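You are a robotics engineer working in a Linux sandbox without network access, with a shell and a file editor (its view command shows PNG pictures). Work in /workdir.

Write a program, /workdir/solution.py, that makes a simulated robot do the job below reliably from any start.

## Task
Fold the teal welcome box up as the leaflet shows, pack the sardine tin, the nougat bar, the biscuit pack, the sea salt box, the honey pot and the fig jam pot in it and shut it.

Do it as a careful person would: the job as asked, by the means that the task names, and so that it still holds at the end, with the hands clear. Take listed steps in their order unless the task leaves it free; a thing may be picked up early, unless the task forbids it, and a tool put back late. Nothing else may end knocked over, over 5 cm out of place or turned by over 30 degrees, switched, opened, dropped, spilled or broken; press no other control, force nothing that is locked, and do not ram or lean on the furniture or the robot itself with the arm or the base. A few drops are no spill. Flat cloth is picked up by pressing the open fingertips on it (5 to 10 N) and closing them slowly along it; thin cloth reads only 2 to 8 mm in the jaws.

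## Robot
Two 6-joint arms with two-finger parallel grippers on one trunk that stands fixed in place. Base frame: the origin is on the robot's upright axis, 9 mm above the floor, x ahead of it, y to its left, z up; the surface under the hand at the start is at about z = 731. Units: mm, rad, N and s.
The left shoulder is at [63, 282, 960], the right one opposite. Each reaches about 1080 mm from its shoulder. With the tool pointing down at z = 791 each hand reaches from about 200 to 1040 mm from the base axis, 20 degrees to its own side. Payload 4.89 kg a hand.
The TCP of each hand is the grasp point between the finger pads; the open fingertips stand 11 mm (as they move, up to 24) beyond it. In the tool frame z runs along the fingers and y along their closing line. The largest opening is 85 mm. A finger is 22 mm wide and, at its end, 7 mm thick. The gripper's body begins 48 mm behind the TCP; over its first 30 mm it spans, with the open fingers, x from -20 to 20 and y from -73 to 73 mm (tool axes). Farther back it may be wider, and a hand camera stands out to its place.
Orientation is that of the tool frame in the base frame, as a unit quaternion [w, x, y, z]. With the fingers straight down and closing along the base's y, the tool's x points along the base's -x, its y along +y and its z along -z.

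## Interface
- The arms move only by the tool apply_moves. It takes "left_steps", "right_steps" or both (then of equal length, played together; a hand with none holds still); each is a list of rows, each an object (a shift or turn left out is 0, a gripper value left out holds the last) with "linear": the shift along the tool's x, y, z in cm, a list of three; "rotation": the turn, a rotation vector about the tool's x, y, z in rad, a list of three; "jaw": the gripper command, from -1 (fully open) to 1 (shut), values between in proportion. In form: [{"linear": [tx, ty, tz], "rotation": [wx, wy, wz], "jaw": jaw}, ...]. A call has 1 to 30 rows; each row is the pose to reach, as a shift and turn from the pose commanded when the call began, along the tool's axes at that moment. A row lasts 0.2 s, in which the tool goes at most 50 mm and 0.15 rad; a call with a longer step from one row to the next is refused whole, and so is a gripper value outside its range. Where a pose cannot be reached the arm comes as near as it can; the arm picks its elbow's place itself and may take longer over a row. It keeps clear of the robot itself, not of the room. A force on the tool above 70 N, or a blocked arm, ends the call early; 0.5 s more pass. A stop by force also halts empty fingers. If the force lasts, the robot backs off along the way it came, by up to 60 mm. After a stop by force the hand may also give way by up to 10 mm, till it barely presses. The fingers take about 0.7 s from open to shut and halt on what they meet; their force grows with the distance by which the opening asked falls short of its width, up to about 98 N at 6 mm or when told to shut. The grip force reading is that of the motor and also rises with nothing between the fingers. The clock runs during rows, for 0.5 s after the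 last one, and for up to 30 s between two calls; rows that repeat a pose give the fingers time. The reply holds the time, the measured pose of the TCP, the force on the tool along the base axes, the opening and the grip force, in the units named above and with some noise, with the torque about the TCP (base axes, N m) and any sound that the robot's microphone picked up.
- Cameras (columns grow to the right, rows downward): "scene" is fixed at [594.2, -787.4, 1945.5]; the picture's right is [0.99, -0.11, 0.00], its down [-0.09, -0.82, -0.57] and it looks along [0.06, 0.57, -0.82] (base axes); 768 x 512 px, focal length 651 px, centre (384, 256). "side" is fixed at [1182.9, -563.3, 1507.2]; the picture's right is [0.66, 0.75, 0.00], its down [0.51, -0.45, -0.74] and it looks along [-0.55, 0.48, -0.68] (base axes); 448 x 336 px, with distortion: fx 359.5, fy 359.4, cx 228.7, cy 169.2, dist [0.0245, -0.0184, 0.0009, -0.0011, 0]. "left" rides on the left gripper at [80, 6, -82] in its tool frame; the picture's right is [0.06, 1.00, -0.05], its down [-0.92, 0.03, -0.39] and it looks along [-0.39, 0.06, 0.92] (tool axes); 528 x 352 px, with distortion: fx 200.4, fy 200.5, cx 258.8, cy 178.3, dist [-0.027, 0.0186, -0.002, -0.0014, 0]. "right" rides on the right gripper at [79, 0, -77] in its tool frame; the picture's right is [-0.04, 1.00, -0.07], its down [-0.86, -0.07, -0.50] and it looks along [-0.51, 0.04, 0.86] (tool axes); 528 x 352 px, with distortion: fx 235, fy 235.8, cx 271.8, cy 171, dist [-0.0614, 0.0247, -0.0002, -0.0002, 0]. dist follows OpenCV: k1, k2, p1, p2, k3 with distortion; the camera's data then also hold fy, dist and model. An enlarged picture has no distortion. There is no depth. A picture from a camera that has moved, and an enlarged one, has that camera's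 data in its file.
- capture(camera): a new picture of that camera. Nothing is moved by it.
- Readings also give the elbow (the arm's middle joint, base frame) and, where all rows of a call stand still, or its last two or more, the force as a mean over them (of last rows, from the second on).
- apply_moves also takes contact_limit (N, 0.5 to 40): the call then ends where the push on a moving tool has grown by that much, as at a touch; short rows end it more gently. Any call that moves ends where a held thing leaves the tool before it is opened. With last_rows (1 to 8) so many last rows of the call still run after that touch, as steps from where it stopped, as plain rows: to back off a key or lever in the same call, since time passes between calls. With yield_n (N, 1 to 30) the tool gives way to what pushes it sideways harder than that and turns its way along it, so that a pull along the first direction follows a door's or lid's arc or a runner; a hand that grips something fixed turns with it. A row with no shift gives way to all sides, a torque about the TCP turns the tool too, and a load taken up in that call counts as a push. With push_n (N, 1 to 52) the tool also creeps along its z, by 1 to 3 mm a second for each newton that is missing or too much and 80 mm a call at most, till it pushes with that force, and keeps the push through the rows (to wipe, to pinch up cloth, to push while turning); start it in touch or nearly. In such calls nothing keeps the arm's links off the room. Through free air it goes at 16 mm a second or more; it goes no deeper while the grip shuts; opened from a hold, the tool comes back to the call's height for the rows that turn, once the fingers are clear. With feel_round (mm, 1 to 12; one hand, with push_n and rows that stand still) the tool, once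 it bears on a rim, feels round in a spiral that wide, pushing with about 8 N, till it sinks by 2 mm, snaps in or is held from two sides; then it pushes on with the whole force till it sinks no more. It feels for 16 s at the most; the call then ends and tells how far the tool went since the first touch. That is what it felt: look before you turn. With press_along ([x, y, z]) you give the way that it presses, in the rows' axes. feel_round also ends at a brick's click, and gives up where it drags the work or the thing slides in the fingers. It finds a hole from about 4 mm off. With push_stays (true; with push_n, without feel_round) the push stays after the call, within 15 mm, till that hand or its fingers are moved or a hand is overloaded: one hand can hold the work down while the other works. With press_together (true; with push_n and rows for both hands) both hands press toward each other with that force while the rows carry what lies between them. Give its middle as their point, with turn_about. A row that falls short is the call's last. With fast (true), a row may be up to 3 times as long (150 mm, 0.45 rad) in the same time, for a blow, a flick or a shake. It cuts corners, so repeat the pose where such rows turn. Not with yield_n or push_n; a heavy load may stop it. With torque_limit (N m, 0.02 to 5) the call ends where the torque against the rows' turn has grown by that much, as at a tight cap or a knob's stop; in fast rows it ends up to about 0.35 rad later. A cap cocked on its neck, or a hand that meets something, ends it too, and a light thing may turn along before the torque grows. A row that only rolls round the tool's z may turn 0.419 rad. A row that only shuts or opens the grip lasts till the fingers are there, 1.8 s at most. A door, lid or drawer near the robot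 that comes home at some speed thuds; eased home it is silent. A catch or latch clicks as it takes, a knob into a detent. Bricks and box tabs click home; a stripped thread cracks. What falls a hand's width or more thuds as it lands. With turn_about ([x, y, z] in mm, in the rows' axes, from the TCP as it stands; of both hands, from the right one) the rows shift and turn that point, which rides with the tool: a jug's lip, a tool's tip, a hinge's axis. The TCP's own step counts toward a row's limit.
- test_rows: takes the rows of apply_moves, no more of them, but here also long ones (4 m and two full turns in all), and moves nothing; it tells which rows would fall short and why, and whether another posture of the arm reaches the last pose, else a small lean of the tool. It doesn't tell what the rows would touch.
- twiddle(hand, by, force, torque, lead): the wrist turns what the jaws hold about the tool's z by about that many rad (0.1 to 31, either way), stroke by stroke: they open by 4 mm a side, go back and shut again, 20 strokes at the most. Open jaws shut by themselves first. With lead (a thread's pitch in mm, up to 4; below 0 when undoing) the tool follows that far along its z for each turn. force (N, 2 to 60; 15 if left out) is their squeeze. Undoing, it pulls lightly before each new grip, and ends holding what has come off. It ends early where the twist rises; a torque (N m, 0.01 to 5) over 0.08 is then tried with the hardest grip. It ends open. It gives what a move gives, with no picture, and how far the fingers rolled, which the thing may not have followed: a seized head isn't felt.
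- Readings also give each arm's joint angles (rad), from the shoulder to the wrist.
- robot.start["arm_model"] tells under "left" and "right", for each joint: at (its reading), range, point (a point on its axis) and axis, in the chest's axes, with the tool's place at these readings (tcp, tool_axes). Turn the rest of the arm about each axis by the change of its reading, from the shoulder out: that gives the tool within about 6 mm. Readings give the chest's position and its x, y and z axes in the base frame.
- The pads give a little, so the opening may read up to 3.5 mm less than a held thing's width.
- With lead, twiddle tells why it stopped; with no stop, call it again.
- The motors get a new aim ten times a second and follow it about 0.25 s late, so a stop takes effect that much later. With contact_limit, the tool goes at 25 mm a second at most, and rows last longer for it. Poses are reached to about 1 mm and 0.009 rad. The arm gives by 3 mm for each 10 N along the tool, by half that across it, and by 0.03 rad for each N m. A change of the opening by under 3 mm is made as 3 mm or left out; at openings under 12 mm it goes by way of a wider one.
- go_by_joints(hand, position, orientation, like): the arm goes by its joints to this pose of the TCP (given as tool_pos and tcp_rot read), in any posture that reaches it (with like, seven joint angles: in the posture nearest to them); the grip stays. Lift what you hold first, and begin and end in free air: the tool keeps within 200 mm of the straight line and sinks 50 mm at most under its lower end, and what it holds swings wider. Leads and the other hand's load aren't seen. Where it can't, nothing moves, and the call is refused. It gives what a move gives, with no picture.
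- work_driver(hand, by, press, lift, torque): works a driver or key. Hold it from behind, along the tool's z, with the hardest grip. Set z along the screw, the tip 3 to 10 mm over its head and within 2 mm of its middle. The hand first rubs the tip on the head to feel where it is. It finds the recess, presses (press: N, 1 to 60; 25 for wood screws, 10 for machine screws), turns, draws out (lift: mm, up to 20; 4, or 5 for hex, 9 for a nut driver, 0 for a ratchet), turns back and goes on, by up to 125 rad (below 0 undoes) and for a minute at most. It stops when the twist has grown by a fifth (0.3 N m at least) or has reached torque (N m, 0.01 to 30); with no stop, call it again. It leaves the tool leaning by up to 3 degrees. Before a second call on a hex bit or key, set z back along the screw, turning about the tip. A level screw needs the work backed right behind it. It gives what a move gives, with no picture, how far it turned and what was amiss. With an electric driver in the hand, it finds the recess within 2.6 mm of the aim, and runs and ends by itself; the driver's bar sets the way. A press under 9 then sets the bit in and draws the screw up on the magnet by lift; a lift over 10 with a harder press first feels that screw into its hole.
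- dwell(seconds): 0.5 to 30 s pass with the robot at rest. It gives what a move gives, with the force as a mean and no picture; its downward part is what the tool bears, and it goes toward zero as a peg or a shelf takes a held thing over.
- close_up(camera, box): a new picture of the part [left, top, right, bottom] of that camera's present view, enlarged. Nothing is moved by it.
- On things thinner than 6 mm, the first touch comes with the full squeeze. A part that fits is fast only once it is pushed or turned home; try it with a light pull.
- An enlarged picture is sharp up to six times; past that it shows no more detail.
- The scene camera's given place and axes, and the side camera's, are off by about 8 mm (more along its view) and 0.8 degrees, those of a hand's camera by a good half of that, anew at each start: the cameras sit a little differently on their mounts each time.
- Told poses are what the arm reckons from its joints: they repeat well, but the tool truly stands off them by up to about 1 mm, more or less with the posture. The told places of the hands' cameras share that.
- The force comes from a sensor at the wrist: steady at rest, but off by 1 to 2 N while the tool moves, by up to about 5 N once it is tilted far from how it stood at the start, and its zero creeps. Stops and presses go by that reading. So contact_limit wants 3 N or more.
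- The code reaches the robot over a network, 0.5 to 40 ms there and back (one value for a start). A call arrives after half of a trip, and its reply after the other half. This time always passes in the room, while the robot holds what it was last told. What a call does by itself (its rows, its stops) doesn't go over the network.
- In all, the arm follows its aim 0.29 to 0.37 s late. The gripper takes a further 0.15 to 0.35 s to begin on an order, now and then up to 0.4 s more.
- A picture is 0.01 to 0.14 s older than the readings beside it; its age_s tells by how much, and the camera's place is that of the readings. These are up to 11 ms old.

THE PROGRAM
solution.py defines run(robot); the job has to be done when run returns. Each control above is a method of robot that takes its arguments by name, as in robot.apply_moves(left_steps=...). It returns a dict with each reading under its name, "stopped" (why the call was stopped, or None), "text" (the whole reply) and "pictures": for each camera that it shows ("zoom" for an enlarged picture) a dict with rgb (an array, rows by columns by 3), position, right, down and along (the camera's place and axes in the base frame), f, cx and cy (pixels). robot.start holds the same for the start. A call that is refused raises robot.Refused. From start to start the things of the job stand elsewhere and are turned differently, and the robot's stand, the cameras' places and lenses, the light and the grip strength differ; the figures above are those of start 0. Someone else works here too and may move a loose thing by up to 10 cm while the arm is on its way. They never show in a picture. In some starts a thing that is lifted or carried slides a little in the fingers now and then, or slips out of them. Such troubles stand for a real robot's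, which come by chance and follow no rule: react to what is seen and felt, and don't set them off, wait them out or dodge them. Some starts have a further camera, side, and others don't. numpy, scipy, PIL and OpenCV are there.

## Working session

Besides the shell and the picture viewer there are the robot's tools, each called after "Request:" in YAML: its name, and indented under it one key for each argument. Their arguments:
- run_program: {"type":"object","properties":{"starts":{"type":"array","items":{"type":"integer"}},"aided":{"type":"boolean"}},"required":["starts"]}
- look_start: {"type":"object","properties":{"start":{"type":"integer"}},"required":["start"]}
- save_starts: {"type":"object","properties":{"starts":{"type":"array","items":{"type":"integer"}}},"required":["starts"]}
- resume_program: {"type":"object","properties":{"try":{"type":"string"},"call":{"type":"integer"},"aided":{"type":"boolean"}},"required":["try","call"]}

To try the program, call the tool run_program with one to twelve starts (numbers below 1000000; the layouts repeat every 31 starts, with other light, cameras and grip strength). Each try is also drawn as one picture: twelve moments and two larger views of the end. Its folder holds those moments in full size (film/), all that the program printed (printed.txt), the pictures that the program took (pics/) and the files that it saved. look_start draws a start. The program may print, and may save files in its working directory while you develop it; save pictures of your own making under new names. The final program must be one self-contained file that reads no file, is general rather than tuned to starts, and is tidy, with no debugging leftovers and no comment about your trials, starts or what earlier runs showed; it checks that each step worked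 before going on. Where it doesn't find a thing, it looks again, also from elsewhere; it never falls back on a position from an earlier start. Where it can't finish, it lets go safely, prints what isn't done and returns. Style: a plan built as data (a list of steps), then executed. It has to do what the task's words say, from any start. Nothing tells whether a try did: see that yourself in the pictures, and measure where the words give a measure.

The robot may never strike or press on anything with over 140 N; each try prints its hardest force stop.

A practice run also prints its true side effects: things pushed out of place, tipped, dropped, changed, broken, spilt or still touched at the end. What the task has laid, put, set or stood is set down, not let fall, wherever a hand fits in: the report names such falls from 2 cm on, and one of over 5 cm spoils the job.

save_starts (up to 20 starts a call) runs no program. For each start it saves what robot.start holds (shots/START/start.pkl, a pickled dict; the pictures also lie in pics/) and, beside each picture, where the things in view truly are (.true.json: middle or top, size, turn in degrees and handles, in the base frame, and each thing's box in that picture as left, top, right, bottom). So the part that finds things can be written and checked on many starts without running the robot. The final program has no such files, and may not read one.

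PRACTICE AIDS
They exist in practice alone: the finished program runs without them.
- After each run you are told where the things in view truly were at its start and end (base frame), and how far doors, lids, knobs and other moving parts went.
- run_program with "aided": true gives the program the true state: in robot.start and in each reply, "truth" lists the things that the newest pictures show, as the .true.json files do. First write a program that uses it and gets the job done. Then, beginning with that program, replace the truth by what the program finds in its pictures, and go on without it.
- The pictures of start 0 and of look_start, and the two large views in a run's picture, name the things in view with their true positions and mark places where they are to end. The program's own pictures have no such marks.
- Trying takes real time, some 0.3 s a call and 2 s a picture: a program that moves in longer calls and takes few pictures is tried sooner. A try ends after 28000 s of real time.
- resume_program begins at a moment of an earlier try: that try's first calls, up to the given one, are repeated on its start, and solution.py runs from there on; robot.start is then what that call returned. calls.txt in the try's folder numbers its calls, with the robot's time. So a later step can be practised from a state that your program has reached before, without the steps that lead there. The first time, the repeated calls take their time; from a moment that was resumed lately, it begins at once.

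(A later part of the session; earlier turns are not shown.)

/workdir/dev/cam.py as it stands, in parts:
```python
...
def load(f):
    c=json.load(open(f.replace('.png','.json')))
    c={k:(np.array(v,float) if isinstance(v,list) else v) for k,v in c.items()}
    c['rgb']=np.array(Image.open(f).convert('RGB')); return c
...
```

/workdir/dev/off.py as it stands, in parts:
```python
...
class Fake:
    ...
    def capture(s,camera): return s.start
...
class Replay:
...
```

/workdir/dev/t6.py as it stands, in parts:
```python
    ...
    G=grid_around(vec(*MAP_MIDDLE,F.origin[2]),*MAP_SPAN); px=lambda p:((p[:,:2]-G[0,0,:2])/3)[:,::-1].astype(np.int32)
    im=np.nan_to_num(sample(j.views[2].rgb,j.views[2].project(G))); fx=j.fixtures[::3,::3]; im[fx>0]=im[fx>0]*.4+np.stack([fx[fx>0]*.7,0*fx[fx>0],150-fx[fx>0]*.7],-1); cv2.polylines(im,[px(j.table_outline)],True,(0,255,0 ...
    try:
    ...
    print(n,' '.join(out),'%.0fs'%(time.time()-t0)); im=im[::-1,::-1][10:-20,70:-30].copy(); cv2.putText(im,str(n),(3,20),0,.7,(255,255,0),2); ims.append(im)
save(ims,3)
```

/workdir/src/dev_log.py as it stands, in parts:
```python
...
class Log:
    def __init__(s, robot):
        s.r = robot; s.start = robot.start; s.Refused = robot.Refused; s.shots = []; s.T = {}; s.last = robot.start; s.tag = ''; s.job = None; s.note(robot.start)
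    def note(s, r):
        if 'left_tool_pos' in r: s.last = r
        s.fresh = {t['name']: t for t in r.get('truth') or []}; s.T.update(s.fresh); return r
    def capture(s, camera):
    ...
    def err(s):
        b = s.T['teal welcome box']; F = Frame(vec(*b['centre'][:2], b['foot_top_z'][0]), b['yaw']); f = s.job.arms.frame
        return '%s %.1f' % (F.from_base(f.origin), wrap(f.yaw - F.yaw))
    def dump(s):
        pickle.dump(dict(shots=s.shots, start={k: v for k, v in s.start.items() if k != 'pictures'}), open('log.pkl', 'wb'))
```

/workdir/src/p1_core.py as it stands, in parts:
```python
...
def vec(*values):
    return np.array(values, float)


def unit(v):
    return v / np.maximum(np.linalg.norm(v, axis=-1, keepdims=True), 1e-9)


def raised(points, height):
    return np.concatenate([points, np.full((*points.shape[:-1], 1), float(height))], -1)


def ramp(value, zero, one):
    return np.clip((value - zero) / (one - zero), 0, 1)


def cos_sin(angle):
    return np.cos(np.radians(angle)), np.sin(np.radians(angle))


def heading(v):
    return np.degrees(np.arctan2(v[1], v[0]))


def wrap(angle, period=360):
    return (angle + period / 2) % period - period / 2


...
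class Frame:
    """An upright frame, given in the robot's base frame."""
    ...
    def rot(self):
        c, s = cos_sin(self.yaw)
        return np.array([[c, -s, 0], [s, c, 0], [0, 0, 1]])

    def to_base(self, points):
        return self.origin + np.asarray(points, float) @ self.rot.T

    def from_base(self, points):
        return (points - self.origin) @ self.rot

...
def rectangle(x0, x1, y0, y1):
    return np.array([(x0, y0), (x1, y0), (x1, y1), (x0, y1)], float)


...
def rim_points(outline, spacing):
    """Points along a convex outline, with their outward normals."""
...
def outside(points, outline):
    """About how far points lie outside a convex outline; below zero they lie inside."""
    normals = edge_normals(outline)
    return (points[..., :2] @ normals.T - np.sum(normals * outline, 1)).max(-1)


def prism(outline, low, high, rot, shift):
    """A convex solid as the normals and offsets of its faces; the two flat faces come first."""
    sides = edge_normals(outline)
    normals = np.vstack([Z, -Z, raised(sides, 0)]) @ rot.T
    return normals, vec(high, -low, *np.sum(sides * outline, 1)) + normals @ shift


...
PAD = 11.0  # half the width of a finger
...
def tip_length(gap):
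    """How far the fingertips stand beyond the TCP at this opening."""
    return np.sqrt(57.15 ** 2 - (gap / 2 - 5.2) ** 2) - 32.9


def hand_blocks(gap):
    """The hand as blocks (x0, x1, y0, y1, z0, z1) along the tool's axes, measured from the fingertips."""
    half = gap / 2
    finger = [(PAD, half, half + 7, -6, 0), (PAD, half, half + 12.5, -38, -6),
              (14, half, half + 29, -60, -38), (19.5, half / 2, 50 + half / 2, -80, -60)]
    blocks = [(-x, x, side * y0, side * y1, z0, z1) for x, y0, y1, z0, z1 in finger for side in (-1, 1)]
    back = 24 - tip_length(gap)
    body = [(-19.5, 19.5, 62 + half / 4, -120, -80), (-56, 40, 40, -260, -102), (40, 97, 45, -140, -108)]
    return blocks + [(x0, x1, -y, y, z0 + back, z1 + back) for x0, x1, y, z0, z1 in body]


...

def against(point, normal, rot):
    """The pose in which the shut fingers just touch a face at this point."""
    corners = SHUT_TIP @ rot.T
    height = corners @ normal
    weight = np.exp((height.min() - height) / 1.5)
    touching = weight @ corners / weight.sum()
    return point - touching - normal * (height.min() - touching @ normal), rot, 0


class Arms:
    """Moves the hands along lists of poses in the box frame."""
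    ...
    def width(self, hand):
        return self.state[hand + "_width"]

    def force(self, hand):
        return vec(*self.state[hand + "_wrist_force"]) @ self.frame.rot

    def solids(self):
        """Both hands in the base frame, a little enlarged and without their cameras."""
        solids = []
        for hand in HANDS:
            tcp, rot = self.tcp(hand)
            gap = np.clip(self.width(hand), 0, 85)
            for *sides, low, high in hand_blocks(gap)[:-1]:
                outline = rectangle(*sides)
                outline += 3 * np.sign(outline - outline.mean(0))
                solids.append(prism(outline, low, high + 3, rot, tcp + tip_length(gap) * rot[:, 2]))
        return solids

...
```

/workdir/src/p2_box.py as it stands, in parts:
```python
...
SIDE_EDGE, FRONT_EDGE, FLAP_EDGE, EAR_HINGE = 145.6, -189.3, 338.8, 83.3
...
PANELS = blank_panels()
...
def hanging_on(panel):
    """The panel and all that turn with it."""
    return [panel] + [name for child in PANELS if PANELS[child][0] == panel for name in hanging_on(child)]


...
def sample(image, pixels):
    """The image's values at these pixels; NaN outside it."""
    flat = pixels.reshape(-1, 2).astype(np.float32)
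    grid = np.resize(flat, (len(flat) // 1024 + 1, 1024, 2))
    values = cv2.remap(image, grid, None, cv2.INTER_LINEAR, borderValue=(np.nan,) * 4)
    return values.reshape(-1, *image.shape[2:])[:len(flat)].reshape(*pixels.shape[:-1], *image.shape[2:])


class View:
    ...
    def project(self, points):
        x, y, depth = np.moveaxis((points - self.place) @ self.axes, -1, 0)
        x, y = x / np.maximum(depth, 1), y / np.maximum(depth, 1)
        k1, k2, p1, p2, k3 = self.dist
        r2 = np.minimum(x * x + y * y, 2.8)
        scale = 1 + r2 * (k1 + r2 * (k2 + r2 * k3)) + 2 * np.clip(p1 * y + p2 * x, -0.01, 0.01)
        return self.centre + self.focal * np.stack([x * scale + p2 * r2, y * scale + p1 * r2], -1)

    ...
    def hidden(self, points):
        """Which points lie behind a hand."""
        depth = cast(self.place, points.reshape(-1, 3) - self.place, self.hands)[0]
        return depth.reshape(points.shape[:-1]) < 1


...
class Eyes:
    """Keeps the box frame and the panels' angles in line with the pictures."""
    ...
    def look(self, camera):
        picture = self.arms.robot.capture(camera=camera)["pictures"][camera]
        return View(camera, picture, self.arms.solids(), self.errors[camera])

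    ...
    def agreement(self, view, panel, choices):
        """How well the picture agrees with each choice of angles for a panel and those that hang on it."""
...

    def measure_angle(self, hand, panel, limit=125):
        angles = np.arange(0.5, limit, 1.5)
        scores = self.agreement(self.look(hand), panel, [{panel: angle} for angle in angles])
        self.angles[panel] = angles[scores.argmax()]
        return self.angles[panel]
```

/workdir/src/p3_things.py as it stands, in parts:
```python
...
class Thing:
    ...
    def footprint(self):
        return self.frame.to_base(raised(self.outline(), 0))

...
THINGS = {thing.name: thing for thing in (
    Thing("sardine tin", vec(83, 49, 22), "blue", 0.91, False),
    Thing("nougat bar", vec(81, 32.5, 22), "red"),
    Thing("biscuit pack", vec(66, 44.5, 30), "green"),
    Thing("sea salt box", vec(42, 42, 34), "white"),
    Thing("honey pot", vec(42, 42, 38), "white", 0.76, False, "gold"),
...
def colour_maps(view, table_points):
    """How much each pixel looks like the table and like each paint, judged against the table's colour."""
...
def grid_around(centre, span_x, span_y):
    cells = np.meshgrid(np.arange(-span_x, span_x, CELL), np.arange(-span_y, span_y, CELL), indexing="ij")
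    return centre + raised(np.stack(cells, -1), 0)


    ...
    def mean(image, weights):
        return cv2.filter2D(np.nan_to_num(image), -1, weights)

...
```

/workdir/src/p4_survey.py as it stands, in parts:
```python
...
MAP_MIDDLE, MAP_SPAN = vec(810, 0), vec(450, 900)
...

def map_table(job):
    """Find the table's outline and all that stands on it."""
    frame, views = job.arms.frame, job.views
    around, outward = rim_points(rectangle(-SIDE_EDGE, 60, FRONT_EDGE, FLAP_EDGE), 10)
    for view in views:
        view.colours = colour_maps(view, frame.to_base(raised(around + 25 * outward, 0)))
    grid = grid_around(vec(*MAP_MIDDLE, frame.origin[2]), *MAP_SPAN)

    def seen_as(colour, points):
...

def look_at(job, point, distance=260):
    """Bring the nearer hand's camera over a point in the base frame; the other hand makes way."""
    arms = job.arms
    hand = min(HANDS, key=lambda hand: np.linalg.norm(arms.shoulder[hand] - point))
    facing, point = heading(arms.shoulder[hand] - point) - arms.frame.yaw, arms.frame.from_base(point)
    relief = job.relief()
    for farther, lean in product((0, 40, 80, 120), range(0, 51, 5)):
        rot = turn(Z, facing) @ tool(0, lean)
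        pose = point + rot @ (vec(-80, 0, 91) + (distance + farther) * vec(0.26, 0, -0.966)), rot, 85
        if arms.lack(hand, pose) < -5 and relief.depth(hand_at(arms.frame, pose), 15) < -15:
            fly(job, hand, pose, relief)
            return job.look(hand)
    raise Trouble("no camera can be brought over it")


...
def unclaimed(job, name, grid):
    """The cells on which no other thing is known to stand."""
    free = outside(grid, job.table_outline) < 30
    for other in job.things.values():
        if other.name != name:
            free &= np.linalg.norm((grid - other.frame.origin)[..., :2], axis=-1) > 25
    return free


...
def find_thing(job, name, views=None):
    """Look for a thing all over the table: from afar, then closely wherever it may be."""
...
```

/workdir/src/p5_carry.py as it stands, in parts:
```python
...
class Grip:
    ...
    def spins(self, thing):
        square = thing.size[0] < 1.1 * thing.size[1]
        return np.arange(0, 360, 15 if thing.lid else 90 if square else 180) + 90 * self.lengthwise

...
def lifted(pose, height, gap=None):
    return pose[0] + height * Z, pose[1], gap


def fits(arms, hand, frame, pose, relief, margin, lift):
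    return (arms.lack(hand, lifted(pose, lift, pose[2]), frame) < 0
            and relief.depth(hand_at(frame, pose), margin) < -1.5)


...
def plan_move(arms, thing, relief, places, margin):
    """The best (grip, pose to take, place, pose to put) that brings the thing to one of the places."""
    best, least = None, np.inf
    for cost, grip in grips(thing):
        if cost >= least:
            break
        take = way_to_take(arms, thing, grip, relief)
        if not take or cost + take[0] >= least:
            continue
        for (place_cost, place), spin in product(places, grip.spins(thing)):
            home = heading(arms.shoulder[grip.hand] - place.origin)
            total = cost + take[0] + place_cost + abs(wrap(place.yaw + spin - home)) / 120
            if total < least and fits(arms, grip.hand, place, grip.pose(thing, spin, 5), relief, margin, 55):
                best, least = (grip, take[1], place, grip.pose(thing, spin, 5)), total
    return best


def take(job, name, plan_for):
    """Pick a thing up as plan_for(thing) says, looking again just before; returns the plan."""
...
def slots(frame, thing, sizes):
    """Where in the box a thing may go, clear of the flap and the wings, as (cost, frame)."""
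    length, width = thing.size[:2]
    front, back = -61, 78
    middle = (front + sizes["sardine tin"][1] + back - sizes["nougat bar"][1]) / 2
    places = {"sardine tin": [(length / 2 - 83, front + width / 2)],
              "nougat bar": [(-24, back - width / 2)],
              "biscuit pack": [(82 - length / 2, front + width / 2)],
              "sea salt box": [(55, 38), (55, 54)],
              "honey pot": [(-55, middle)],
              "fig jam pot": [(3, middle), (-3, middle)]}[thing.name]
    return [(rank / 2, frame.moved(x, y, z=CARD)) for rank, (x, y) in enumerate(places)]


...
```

View /workdir/pics/a.png

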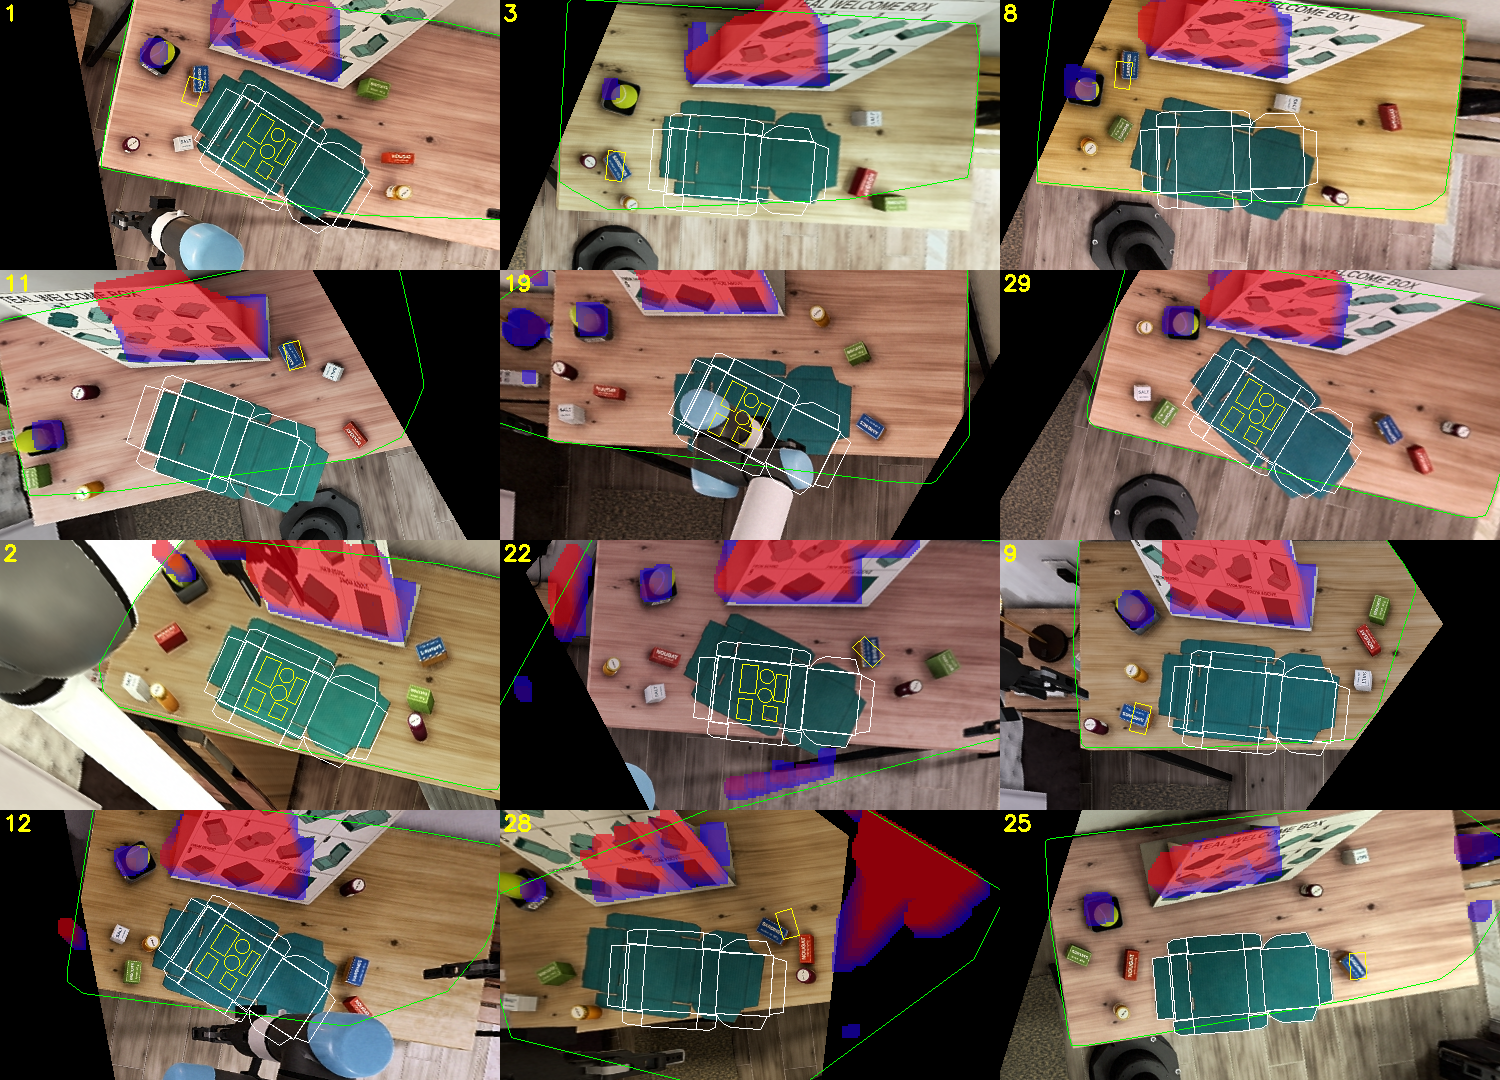

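```bash
cd /workdir && python3 - <<'E'
s=open('src/p1_core.py').read()
a=s.index('def hand_blocks'); b=s.index('def against')
s=s[:a]+'''def hand_parts(gap):
    """The hand as outlines in the tool's y and z, measured from the fingertips, each with its extent in x."""
    half, body = gap / 2, -78 - tip_length(gap)
    finger = [(PAD, [(half, 0), (half + 7, 0), (half + 12.5, -6), (half + 12.5, -30), (half, -38)]),
              (14, [(half + 12.5, -30), (half + 31, -47), (half + 34, -58), (half + 2, -58), (half + 2, -38)]),
              (19.5, [(half * 0.8, -56), (half + 33, -56), (62 + half / 6, body + 12), (37, body - 15), (5, body)])]
    parts = [(np.array(outline) * (side, 1), -x, x) for x, outline in finger for side in (-1, 1)]
    return parts + [(rectangle(-40, 40, body - 160, body), -56, 40), (rectangle(-45, 45, body - 38, body - 4), 40, 97)]


@cache
def hand_points(gap):
    return np.array([(x, y, z) for outline, low, high in hand_parts(gap) for x in np.linspace(low, high, 5)
                     for y, z in (*outline, *rim_points(outline, 3)[0])])


'''+s[b:]
a=s.index('            for *sides, low'); b=s.index('        return solids')
s=s[:a]+'''            solids += [prism(outline + 4 * unit(outline - outline.mean(0)), low - 3, high + 3, rot[:, [1, 2, 0]],
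                             tcp + tip_length(gap) * rot[:, 2]) for outline, low, high in hand_parts(gap)[:-1]]
'''+s[b:]
open('src/p1_core.py','w').write(s)

s=open('src/p5_carry.py').read()
s=s.replace('''        for (place_cost, place), spin in product(places, grip.spins(thing)):
            home = heading(arms.shoulder[grip.hand] - place.origin)
            total = cost + take[0] + place_cost + abs(wrap(place.yaw + spin - home)) / 120
            if total < least and fits(arms, grip.hand, place, grip.pose(thing, spin, 5), relief, margin, 55):
                best, least = (grip, take[1], place, grip.pose(thing, spin, 5)), total
''','''        for (place_cost, place), spin, tilt in product(places, grip.spins(thing), (0, 6, -6)):
            home = heading(arms.shoulder[grip.hand] - place.origin)
            total = cost + take[0] + place_cost + abs(tilt) / 10 + abs(wrap(place.yaw + spin - home)) / 120
            if total < least:
                pose = grip.pose(thing, spin, 5, tilt)
                pose = lifted(pose, grip.width(thing) / 2 * abs(cos_sin(tilt)[1]), pose[2])
                if fits(arms, grip.hand, place, pose, relief, margin, 55):
                    best, least = (grip, take[1], place, pose), total
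''')
a=s.index('    front, back = -61'); b=s.index('              "sea salt box": [(55')
s=s[:a]+'''    behind = 78 - sizes["nougat bar"][1]
    pot = max(sizes["honey pot"][1], sizes["fig jam pot"][1])
    front = np.clip(behind - pot - 9 - sizes["sardine tin"][1], -62, -55)
    middle = (front + sizes["sardine tin"][1] + behind) / 2
    places = {"sardine tin": [(length / 2 - 83, front + width / 2)],
              "nougat bar": [(-24, 78 - width / 2)],
              "biscuit pack": [(82 - length / 2, width / 2 - 54)],
'''+s[b:]
open('src/p5_carry.py','w').write(s)

s=open('src/p4_survey.py').read()
a=s.index('def map_table'); b=s.index('def look_at')
s=s[:a]+'''def on_map(view, image, points):
    return np.where(view.hidden(points), np.nan, sample(image, view.project(points)))


def mean_of_seen(values):
    return np.nansum(values, 0) / np.maximum(np.isfinite(values).sum(0), 1)


def table_outline(views, grid, middle):
    """The rectangle around the middle along whose sides the table's colour ends in all views."""
    slopes = []
    for view in views:
        strange = on_map(view, np.where(cv2.dilate(view.teal, np.ones((7, 7))) > 0.3, np.nan, view.colours["strange"]), grid)
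        slopes.append(np.stack(np.gradient(strange), -1).reshape(-1, 2))
    slope, cells = np.nansum(slopes, 0) / np.maximum(np.isfinite(slopes).sum(0), 2), (grid - middle).reshape(-1, 3)[:, :2]

    def edge(angle, nearest):
        way = vec(*cos_sin(angle))
        steps = np.bincount(np.clip(cells @ way / 6, 0, 199).astype(int), slope @ way, 200)
        steps = np.convolve(steps, (0.5, 1, 0.5), "same") * (np.arange(200) > nearest / 6)
        return steps.max(), steps.argmax() * 6 + 3

    yaw = max(range(130, 231), key=lambda yaw: edge(yaw, 100)[0] + edge(yaw - 90, 200)[0] + edge(yaw + 180, 150)[0])
    (_, near), (_, right), (_, far), (_, left) = (edge(yaw + 90 * side, nearest) for side, nearest in enumerate((100, 350, 150, 200)))
    return Frame(middle, yaw).to_base(raised(rectangle(-far, near, -left, right), 0))[:, :2]


def map_table(job):
    """Find the table's outline and all that stands on it."""
    frame, views = job.arms.frame, job.views
    around, outward = rim_points(rectangle(-SIDE_EDGE, 60, FRONT_EDGE, FLAP_EDGE), 10)
    for view in views:
        view.colours = colour_maps(view, frame.to_base(raised(around + 25 * outward, 0)))
    grid = grid_around(vec(*MAP_MIDDLE, frame.origin[2]), *MAP_SPAN)[1::2, 1::2]
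    job.table_outline = table_outline(views, grid, frame.origin)
    for name in reversed(THINGS):
        find_thing(job, name, views[:3])
    standing = outside(grid, job.table_outline) < -8
    job.table_points = grid[standing & (mean_of_seen([on_map(view, view.colours["table"], grid) for view in views]) > 0.5)][::7]
    for _, _, outline in PANELS.values():
        standing &= outside(frame.from_base(grid), outline) > 6
    for thing in job.things.values():
        standing &= outside(grid, thing.footprint()[:, :2]) > 15
    heights = np.zeros(standing.shape, np.float32)
    for z in range(0, 200, 25):
        standing[standing] = mean_of_seen([on_map(view, view.colours["wood"], grid[standing] + z * Z) for view in views]) < 0.25
        standing = cv2.morphologyEx(standing.astype(np.uint8), cv2.MORPH_OPEN, np.ones((6, 6))) > 0
        heights[standing] = z + 25
    job.fixtures = np.kron(heights, np.ones((6, 6), np.float32))


'''+s[b:]
open('src/p4_survey.py','w').write(s)
s=open('src/p3_things.py').read()
s=s.replace('''        "wood":''','''        "strange": np.minimum(np.hypot(np.linalg.norm(tint - wood_tint, axis=2) / 0.25, np.log(light) / 0.8), 1),
        "wood":''')
open('src/p3_things.py','w').write(s)
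E
sed -i 's/save(ims,3)/save([cv2.resize(i,None,fx=.6,fy=.6,interpolation=cv2.INTER_AREA) for i in ims],5)/; s/True,(0,255,0))/True,(0,255,0),2)/' dev/t6.py; python3 dev/t6.py 042_start{1,3,8,11} 0 2 4 5 6 7 9 10 $(seq 12 30)
```

```text
1 drag[20 20]12 sar:l18/13 nou:r0/13 bis:r0/18 sea:l0/20 hon:r0/20 fig:l0/20 7s
3 drag[ 40 -30]0 sar:l0/12 nou:r0/13 bis:r0/17 sea:r0/20 hon:l0/20 fig:l0/20 6s
8 bis:l0/18>30 drag[ 10 -20]12 sar:l18/13 nou:r0/13 bis:l0/18 sea:r0/20 hon:l0/20 fig:r-6/20 12s
11 drag[0 0]0 sar:r12/12 nou:r0/12 bis:l0/18 sea:r0/20 hon:l0/20 fig:l0/11 6s
0 drag[ 0 10]0 sar:l18/11(sk24 sl0) nou:r0/13 bis:r0/18 sea:l0/20 hon:l0/20 fig:r6/15 6s
   near sea salt box
2 drag[30  0]0 sar:r0/13 nou:l12/12 bis:r0/17 sea:l0/20 hon:r0/20 fig:r0/15 5s
4 drag[20  0]0 sar:r0/12 nou:l0/13 bis:r0/18(sk0 sl6) sea:l0/20 hon:r0/20 fig:l0/15 5s
5 drag[20 10]-16 sar:r0/12 nou:r0/12 bis:r0/15 sea:l0/20 hon:l0/20 fig:l0/20 4s
   near nougat bar
6 bis:r0/17>33 drag[0 0]0 sar:r12/12 nou:r0/13 bis:r0/17 sea:l0/20 hon:l0/20 fig:l0/11 6s
7 sar:l0/13>60 drag[  0 -10]0 sar:l0/13 nou:r0/13 bis:l0/18 sea:r0/20 hon:r6/20 fig:l0/20 5s
   near sea salt box
   near biscuit pack
9 drag[30 30]0 sar:l0/12 nou:r0/13 bis:r12/18 sea:r0/20 hon:l0/20 fig:l0/11 5s
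10 nou:l0/13>75 drag[ 10 -50]0 sar:l0/12 nou:l0/13 bis:r0/18 sea:l0/20 hon:r0/20 fig:r0/20 7s
12 drag[ 0 20]-16 sar:r0/13 nou:r0/13 bis:l0/18 sea:l0/20 hon:l0/20 fig:r6/15 5s
   near sardine tin
13 drag[ 0 10]8 sar:r24/13>138 sar:r0/11 nou:l0/12 bis:r0/18 sea:r0/20 hon:l0/20 fig:l0/15 6s
14 drag[  0 -10]0 sar:l0/12 nou:r0/13 bis:r0/17 sea:l0/19 hon:l0/20 fig:r6/20 4s
15 bis:r0/18>21 drag[ 30 -20]0 sar:l0/12 nou:l0/13 bis:r0/18 sea:r0/19 hon:l0/20 fig:r0/15 6s
   near fig jam pot
   near honey pot
16 drag[ 0 30]4 sar:r0/12 nou:r6/13 bis:r0/17 sea:r0/20 hon:r0/20 fig:r0/11 5s
17 drag[  0 -10]0 sar:l0/12 nou:r0/12 bis:r0/17 sea:r0/20 hon:l0/20 fig:l0/15 4s
   near biscuit pack
18 drag[20 20]0 sar:r6/12 nou:r0/11 bis:l0/18 sea:r0/20 hon:l0/20 fig:l0/15 5s
19 drag[20  0]-24 sar:r0/13 nou:l0/13 bis:r0/17 sea:l0/20 hon:r30/20 fig:l0/20 9s
   near honey pot
20 drag[0 0]0 sar:l0/12 nou:r0/13 bis:l0/17 sea:r12/19 hon:r-48/15 fig:l6/20 6s
21 drag[0 0]-4 sar:l0/13 nou:r0/13 bis:r0/17 sea:l0/20 hon:l0/20 fig:r0/11 5s
22 drag[10 10]0 sar:r0/13 nou:l6/12 bis:r0/17 sea:l0/20 hon:l18/20 fig:r0/20 4s
23 fig:l0/20>45 drag[0 0]16 sar:l0/12 nou:r0/13 bis:r0/18(sk0 sl6) sea:r0/20 hon:l0/20 fig:r6/20 5s
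24 drag[ 0 20]24 sar:l0/11 nou:r12/13 bis:l0/15 sea:l0/20 hon:r24/20 fig:l0/20 5s
   near sea salt box
25 sar:r0/12>30 drag[0 0]0 sar:r0/12 nou:l0/13 bis:l0/17 sea:r36/20 hon:l0/20 fig:r12/20 6s
   near nougat bar
26 drag[ 20 -10]8 sar:l0/13 nou:r0/13 bis:r0/18 sea:l0/20 hon:l0/20 fig:r6/20 5s
   near biscuit pack
   near nougat bar
27 drag[0 0]-16 sar:r0/12 nou:r0/13 bis:r0/18 sea:l0/20 hon:r0/20 fig:r0/15 5s
28 drag[30 70]4 sar:r6/12 nou:r0/13 bis:l0/18 sea:l0/20 hon:l0/20 fig:r0/11 6s
29 drag[30 10]12 sar:r0/13 nou:r0/12 bis:l0/18 sea:l0/20 hon:l30/20 fig:r0/15 5s
   near nougat bar
30 drag[20 20]0 sar:l0/13 nou:r0/13 bis:l0/17 sea:r0/20 hon:r12/20 fig:l0/11 5s
```

View /workdir/pics/a.png

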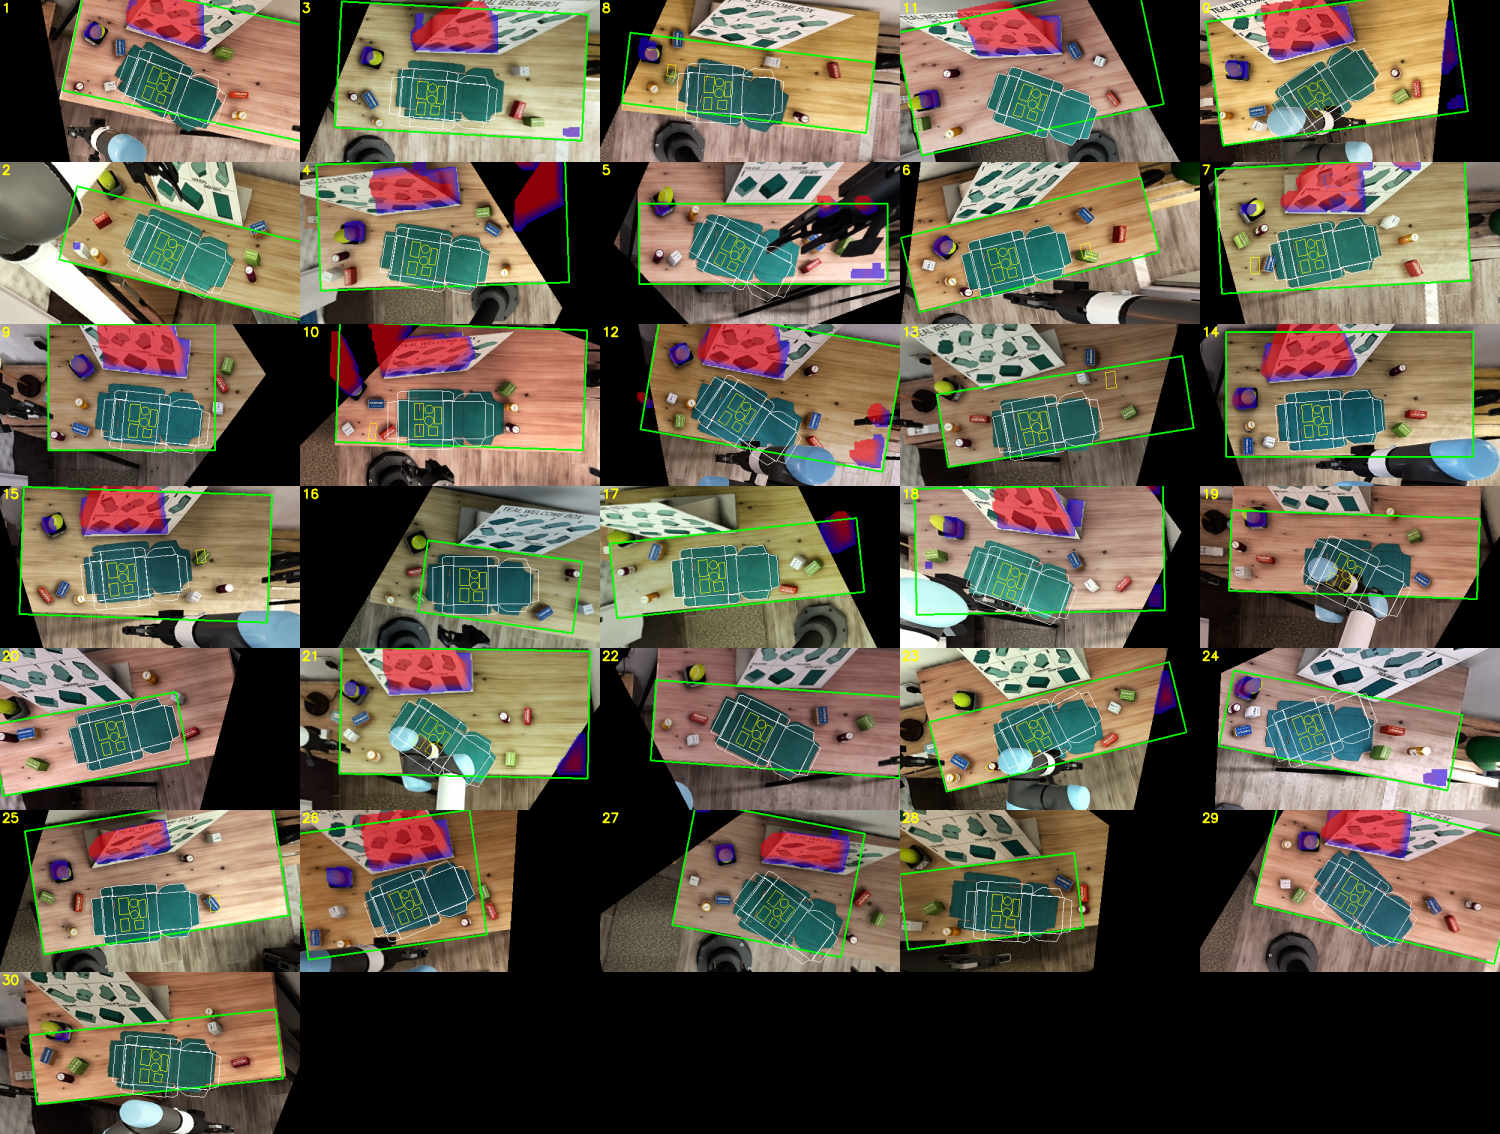

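```bash
cd /workdir && python3 - <<'E'
s=open('src/p4_survey.py').read()
a=s.index('    (_, near), (_, right)'); b=s.index('    return Frame(middle, yaw)')
s=s[:a]+'''    near, left = edge(yaw, 100)[1], edge(yaw - 90, 260)[1]
    far, right = edge(yaw + 180, 540 - near)[1], edge(yaw + 90, 1000 - left)[1]
'''+s[b:]
s=s.replace('''    """The cells on which no other thing is known to stand."""
    free = outside(grid, job.table_outline) < 30
''','''    """How likely each cell is as a thing's place: on the table, and where no other thing stands."""
    free = np.where(outside(grid, job.table_outline) < 20, 1, 0.5)
''').replace('            free &= np.linalg','            free *= np.linalg')
open('src/p4_survey.py','w').write(s)
s=open('src/p3_things.py').read()
s=s.replace('np.minimum(np.hypot(np.linalg.norm(tint - wood_tint, axis=2) / 0.25, np.log(light) / 0.8), 1)','np.log1p(np.hypot(np.linalg.norm(tint - wood_tint, axis=2) / 0.2, ramp(light, 1, 0.4)))')
open('src/p3_things.py','w').write(s)
s=open('src/p2_box.py').read()
a=s.index('    def measure_angle')
s=s[:a]+'''    def choose(self, view, panel, ranges):
        """Adopt the mix of angles from these ranges that agrees best with the picture."""
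        choices = [dict(zip(ranges, angles)) for angles in product(*ranges.values())]
        self.angles.update(choices[self.agreement(view, panel, choices).argmax()])

    def measure_angle(self, hand, panel):
        self.choose(self.look(hand), panel, {panel: np.arange(0.5, 125, 1.5)})
        return self.angles[panel]

    def measure_front(self, hand):
        self.choose(self.look(hand), "front wall", {"front wall": range(1, 95, 7), "wall top": range(1, 110, 15)})
        return self.angles["front wall"]

    def lid_is_shut(self, hand):
        view = self.look(hand)
        self.angles.update(dict.fromkeys(hanging_on("back wall"), 90.0))
        self.choose(view, "lid", {"lid": np.arange(60, 99, 1.0), "flap": (90, 40)})
        return self.angles["lid"] > 87 and self.angles["flap"] == 90
'''
open('src/p2_box.py','w').write(s)
E
cat > src/dev_b.py <<'E'
TN = {'far side': 'left side', 'near side': 'right side', 'flap': 'lid flap', 'far wing': 'left lid wing', 'near wing': 'right lid wing'}
def tn(p): return 'teal welcome box ' + TN.get(p, p.replace('far', 'left').replace('near', 'right'))
def ab(p): return ''.join(w[0] for w in p.split()).upper() if ' ' in p and 'wing' not in p else p.replace(' wing', 'W')
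_attempt, _run, _Job, _choose = attempt, run, Job, Eyes.choose
FULL = open('full.txt', 'w')
def say(*a): print(*a, file=FULL, flush=True)
def state(L): return ' '.join('%s%.0f' % (ab(p), L.fresh[tn(p)]['now']) for p in PANELS if tn(p) in L.fresh and abs(L.fresh[tn(p)]['now']) > 1)
def choose(s, view, panel, ranges):
    _choose(s, view, panel, ranges); L = s.arms.robot
    L.out += ['%s=%.0f/%s' % (ab(p), s.angles[p], '%.0f' % L.fresh[tn(p)]['now'] if tn(p) in L.fresh else '?') for p in ranges]
Eyes.choose = choose
_mt = Arms.move_together
def move_together(s, paths, *a, **k):
    try: _mt(s, paths, *a, **k)
    finally:
        for h, P in paths.items():
            say('  c%d t%.0f' % (s.robot.n, s.state['t']), h[0], s.pose(h)[0], 'e', s.pose(h)[0] - P[-1][0], 'F', s.force(h), 'w%.1f' % s.width(h), *[l[:150] for l in s.state['text'].split('\n') if not l.startswith(('t:', 'left', 'right', 'chest'))])
Arms.move_together = move_together
def attempt(job, tries, action, arguments):
    L = job.arms.robot; L.tag = action.__name__ + ' ' + ' '.join(map(str, arguments[:1])); L.out = []; say('STEP', L.tag, 'after call', L.n)
    if job.table_points is not None:
        A = job.arms; pickle.dump(dict(job={k: v for k, v in job.__dict__.items() if k not in ('arms', 'eyes', 'views', 'things', 'fixtures')}, fixtures=job.fixtures[::6, ::6], things={n: (t.size, t.frame.origin, t.frame.yaw) for n, t in job.things.items()},
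            arms={k: v for k, v in A.__dict__.items() if k not in ('robot', 'state', 'frame')}, frame=(A.frame.origin, A.frame.yaw), errors=job.eyes.errors, T=L.T, tag=L.tag), open('st%d.pkl' % L.n, 'wb'))
    n0 = L.n
    try: _attempt(job, tries, action, arguments)
    finally:
        if action is not map_table:
            L.capture('scene'); extra = ''
            if action is pack:
                t, b = L.T[arguments[0]], L.T['teal welcome box']; extra = '%s y%.0f t%.0f' % (job.arms.frame.from_base(vec(*t['centre'][:2], t['foot_top_z'][0])).round().astype(int), wrap(t['yaw'] - b['yaw'], 90), t['tilt'])
            line = 'c%d t%.0f %s %s | %s %s' % (n0, L.last['t'], L.tag.replace('fold_ear ', '').replace('fold_side ', '').replace('fold_wing ', ''), ' '.join(L.out), extra or state(L), L.err()); say(line); print(line)
def Job(robot):
    j = robot.job = _Job(robot)
    if RESUME:
        d = pickle.load(open('/workdir/runs/%s/st%d.pkl' % RESUME, 'rb')); j.angles.update(d['job'].pop('angles')); j.__dict__.update(d['job']); j.arms.__dict__.update(d['arms']); j.arms.frame = Frame(*d['frame']); j.eyes.errors = d['errors']
        j.fixtures = np.kron(d['fixtures'], np.ones((6, 6), np.float32)); j.things = {n: replace(THINGS[n], size=t[0], frame=Frame(*t[1:])) for n, t in d['things'].items()}; robot.T = d['T']; robot.n = RESUME[1]
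        while PLAN[0][2].__name__ + ' ' + ' '.join(map(str, PLAN[0][3:4])) != d['tag']: PLAN.pop(0)
        if STEPS: del PLAN[STEPS:]
    return j
def run(robot):
    if RESUME and 'arm_model' not in robot.start: robot.start['arm_model'] = pickle.load(open('/workdir/shots/0/start.pkl', 'rb'))['arm_model']
    L = Log(robot)
    try: _run(L)
    except Exception: print(traceback.format_exc()[-900:])
    L.dump()
RESUME = None; STEPS = 0
E
python3 - <<'E'
s=open('/workdir/src/dev_log.py').read()
s=s.replace("s.job = None; s.note(robot.start)","s.job = None; s.n = -1; s.out = []; s.note(robot.start)").replace("    def note(s, r):\n","    def note(s, r):\n        s.n += 1\n").replace("return '%s %.1f' % (F.from_base(f.origin), wrap(f.yaw - F.yaw))","return 'e%.0f,%.0f,%.0f' % (*F.from_base(f.origin)[:2], wrap(f.yaw - F.yaw))")
open('/workdir/src/dev_log.py','w').write(s)
E
./build.sh log b; python3 dev/t6.py 042_start{1,3,8,11} 2 5 6 9 13 16 | cut -c1-100
```

```text
1793 solution.py
1 drag[30 30]0 sar:l18/13 nou:r0/13 bis:r0/18 sea:l0/20 hon:r0/20 fig:l0/20 6s
3 drag[ 40 -30]0 sar:l0/12 nou:r0/13 bis:r0/17 sea:r0/20 hon:l0/20 fig:l0/20 6s
8 drag[ 0 10]-16 sar:l18/13 nou:r0/13 bis:l0/18 sea:r0/20 hon:l0/20 fig:r6/20 6s
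11 drag[0 0]0 sar:r12/12 nou:r0/12 bis:l0/18 sea:r0/20 hon:l0/20 fig:l0/11 6s
   near sea salt box
2 drag[30  0]0 sar:r0/13 nou:l12/12 bis:r0/17 sea:l0/20 hon:r0/20 fig:r0/15 5s
5 drag[20 10]-16 sar:r0/12 nou:r0/12 bis:r0/15 sea:l0/20 hon:l0/20 fig:l0/20 4s
   near nougat bar
6 bis:r0/17>33 drag[0 0]0 sar:r12/12 nou:r0/13 bis:r0/17 sea:l0/20 hon:l0/20 fig:l0/11 5s
   near sea salt box
9 drag[30 30]0 sar:l0/12 nou:r0/13 bis:r12/17 sea:r0/20 hon:l0/20 fig:l0/11 5s
13 drag[ 0 10]8 sar:r24/13>96 sar:r6/9 nou:l0/12 bis:r0/18 sea:r0/20 hon:l0/20 fig:l0/15 6s
   near fig jam pot
16 bis:r0/17>33 drag[20  0]4 sar:r0/12 nou:r6/13 bis:r0/17 sea:r0/20 hon:r0/20 fig:r0/11 6s
```

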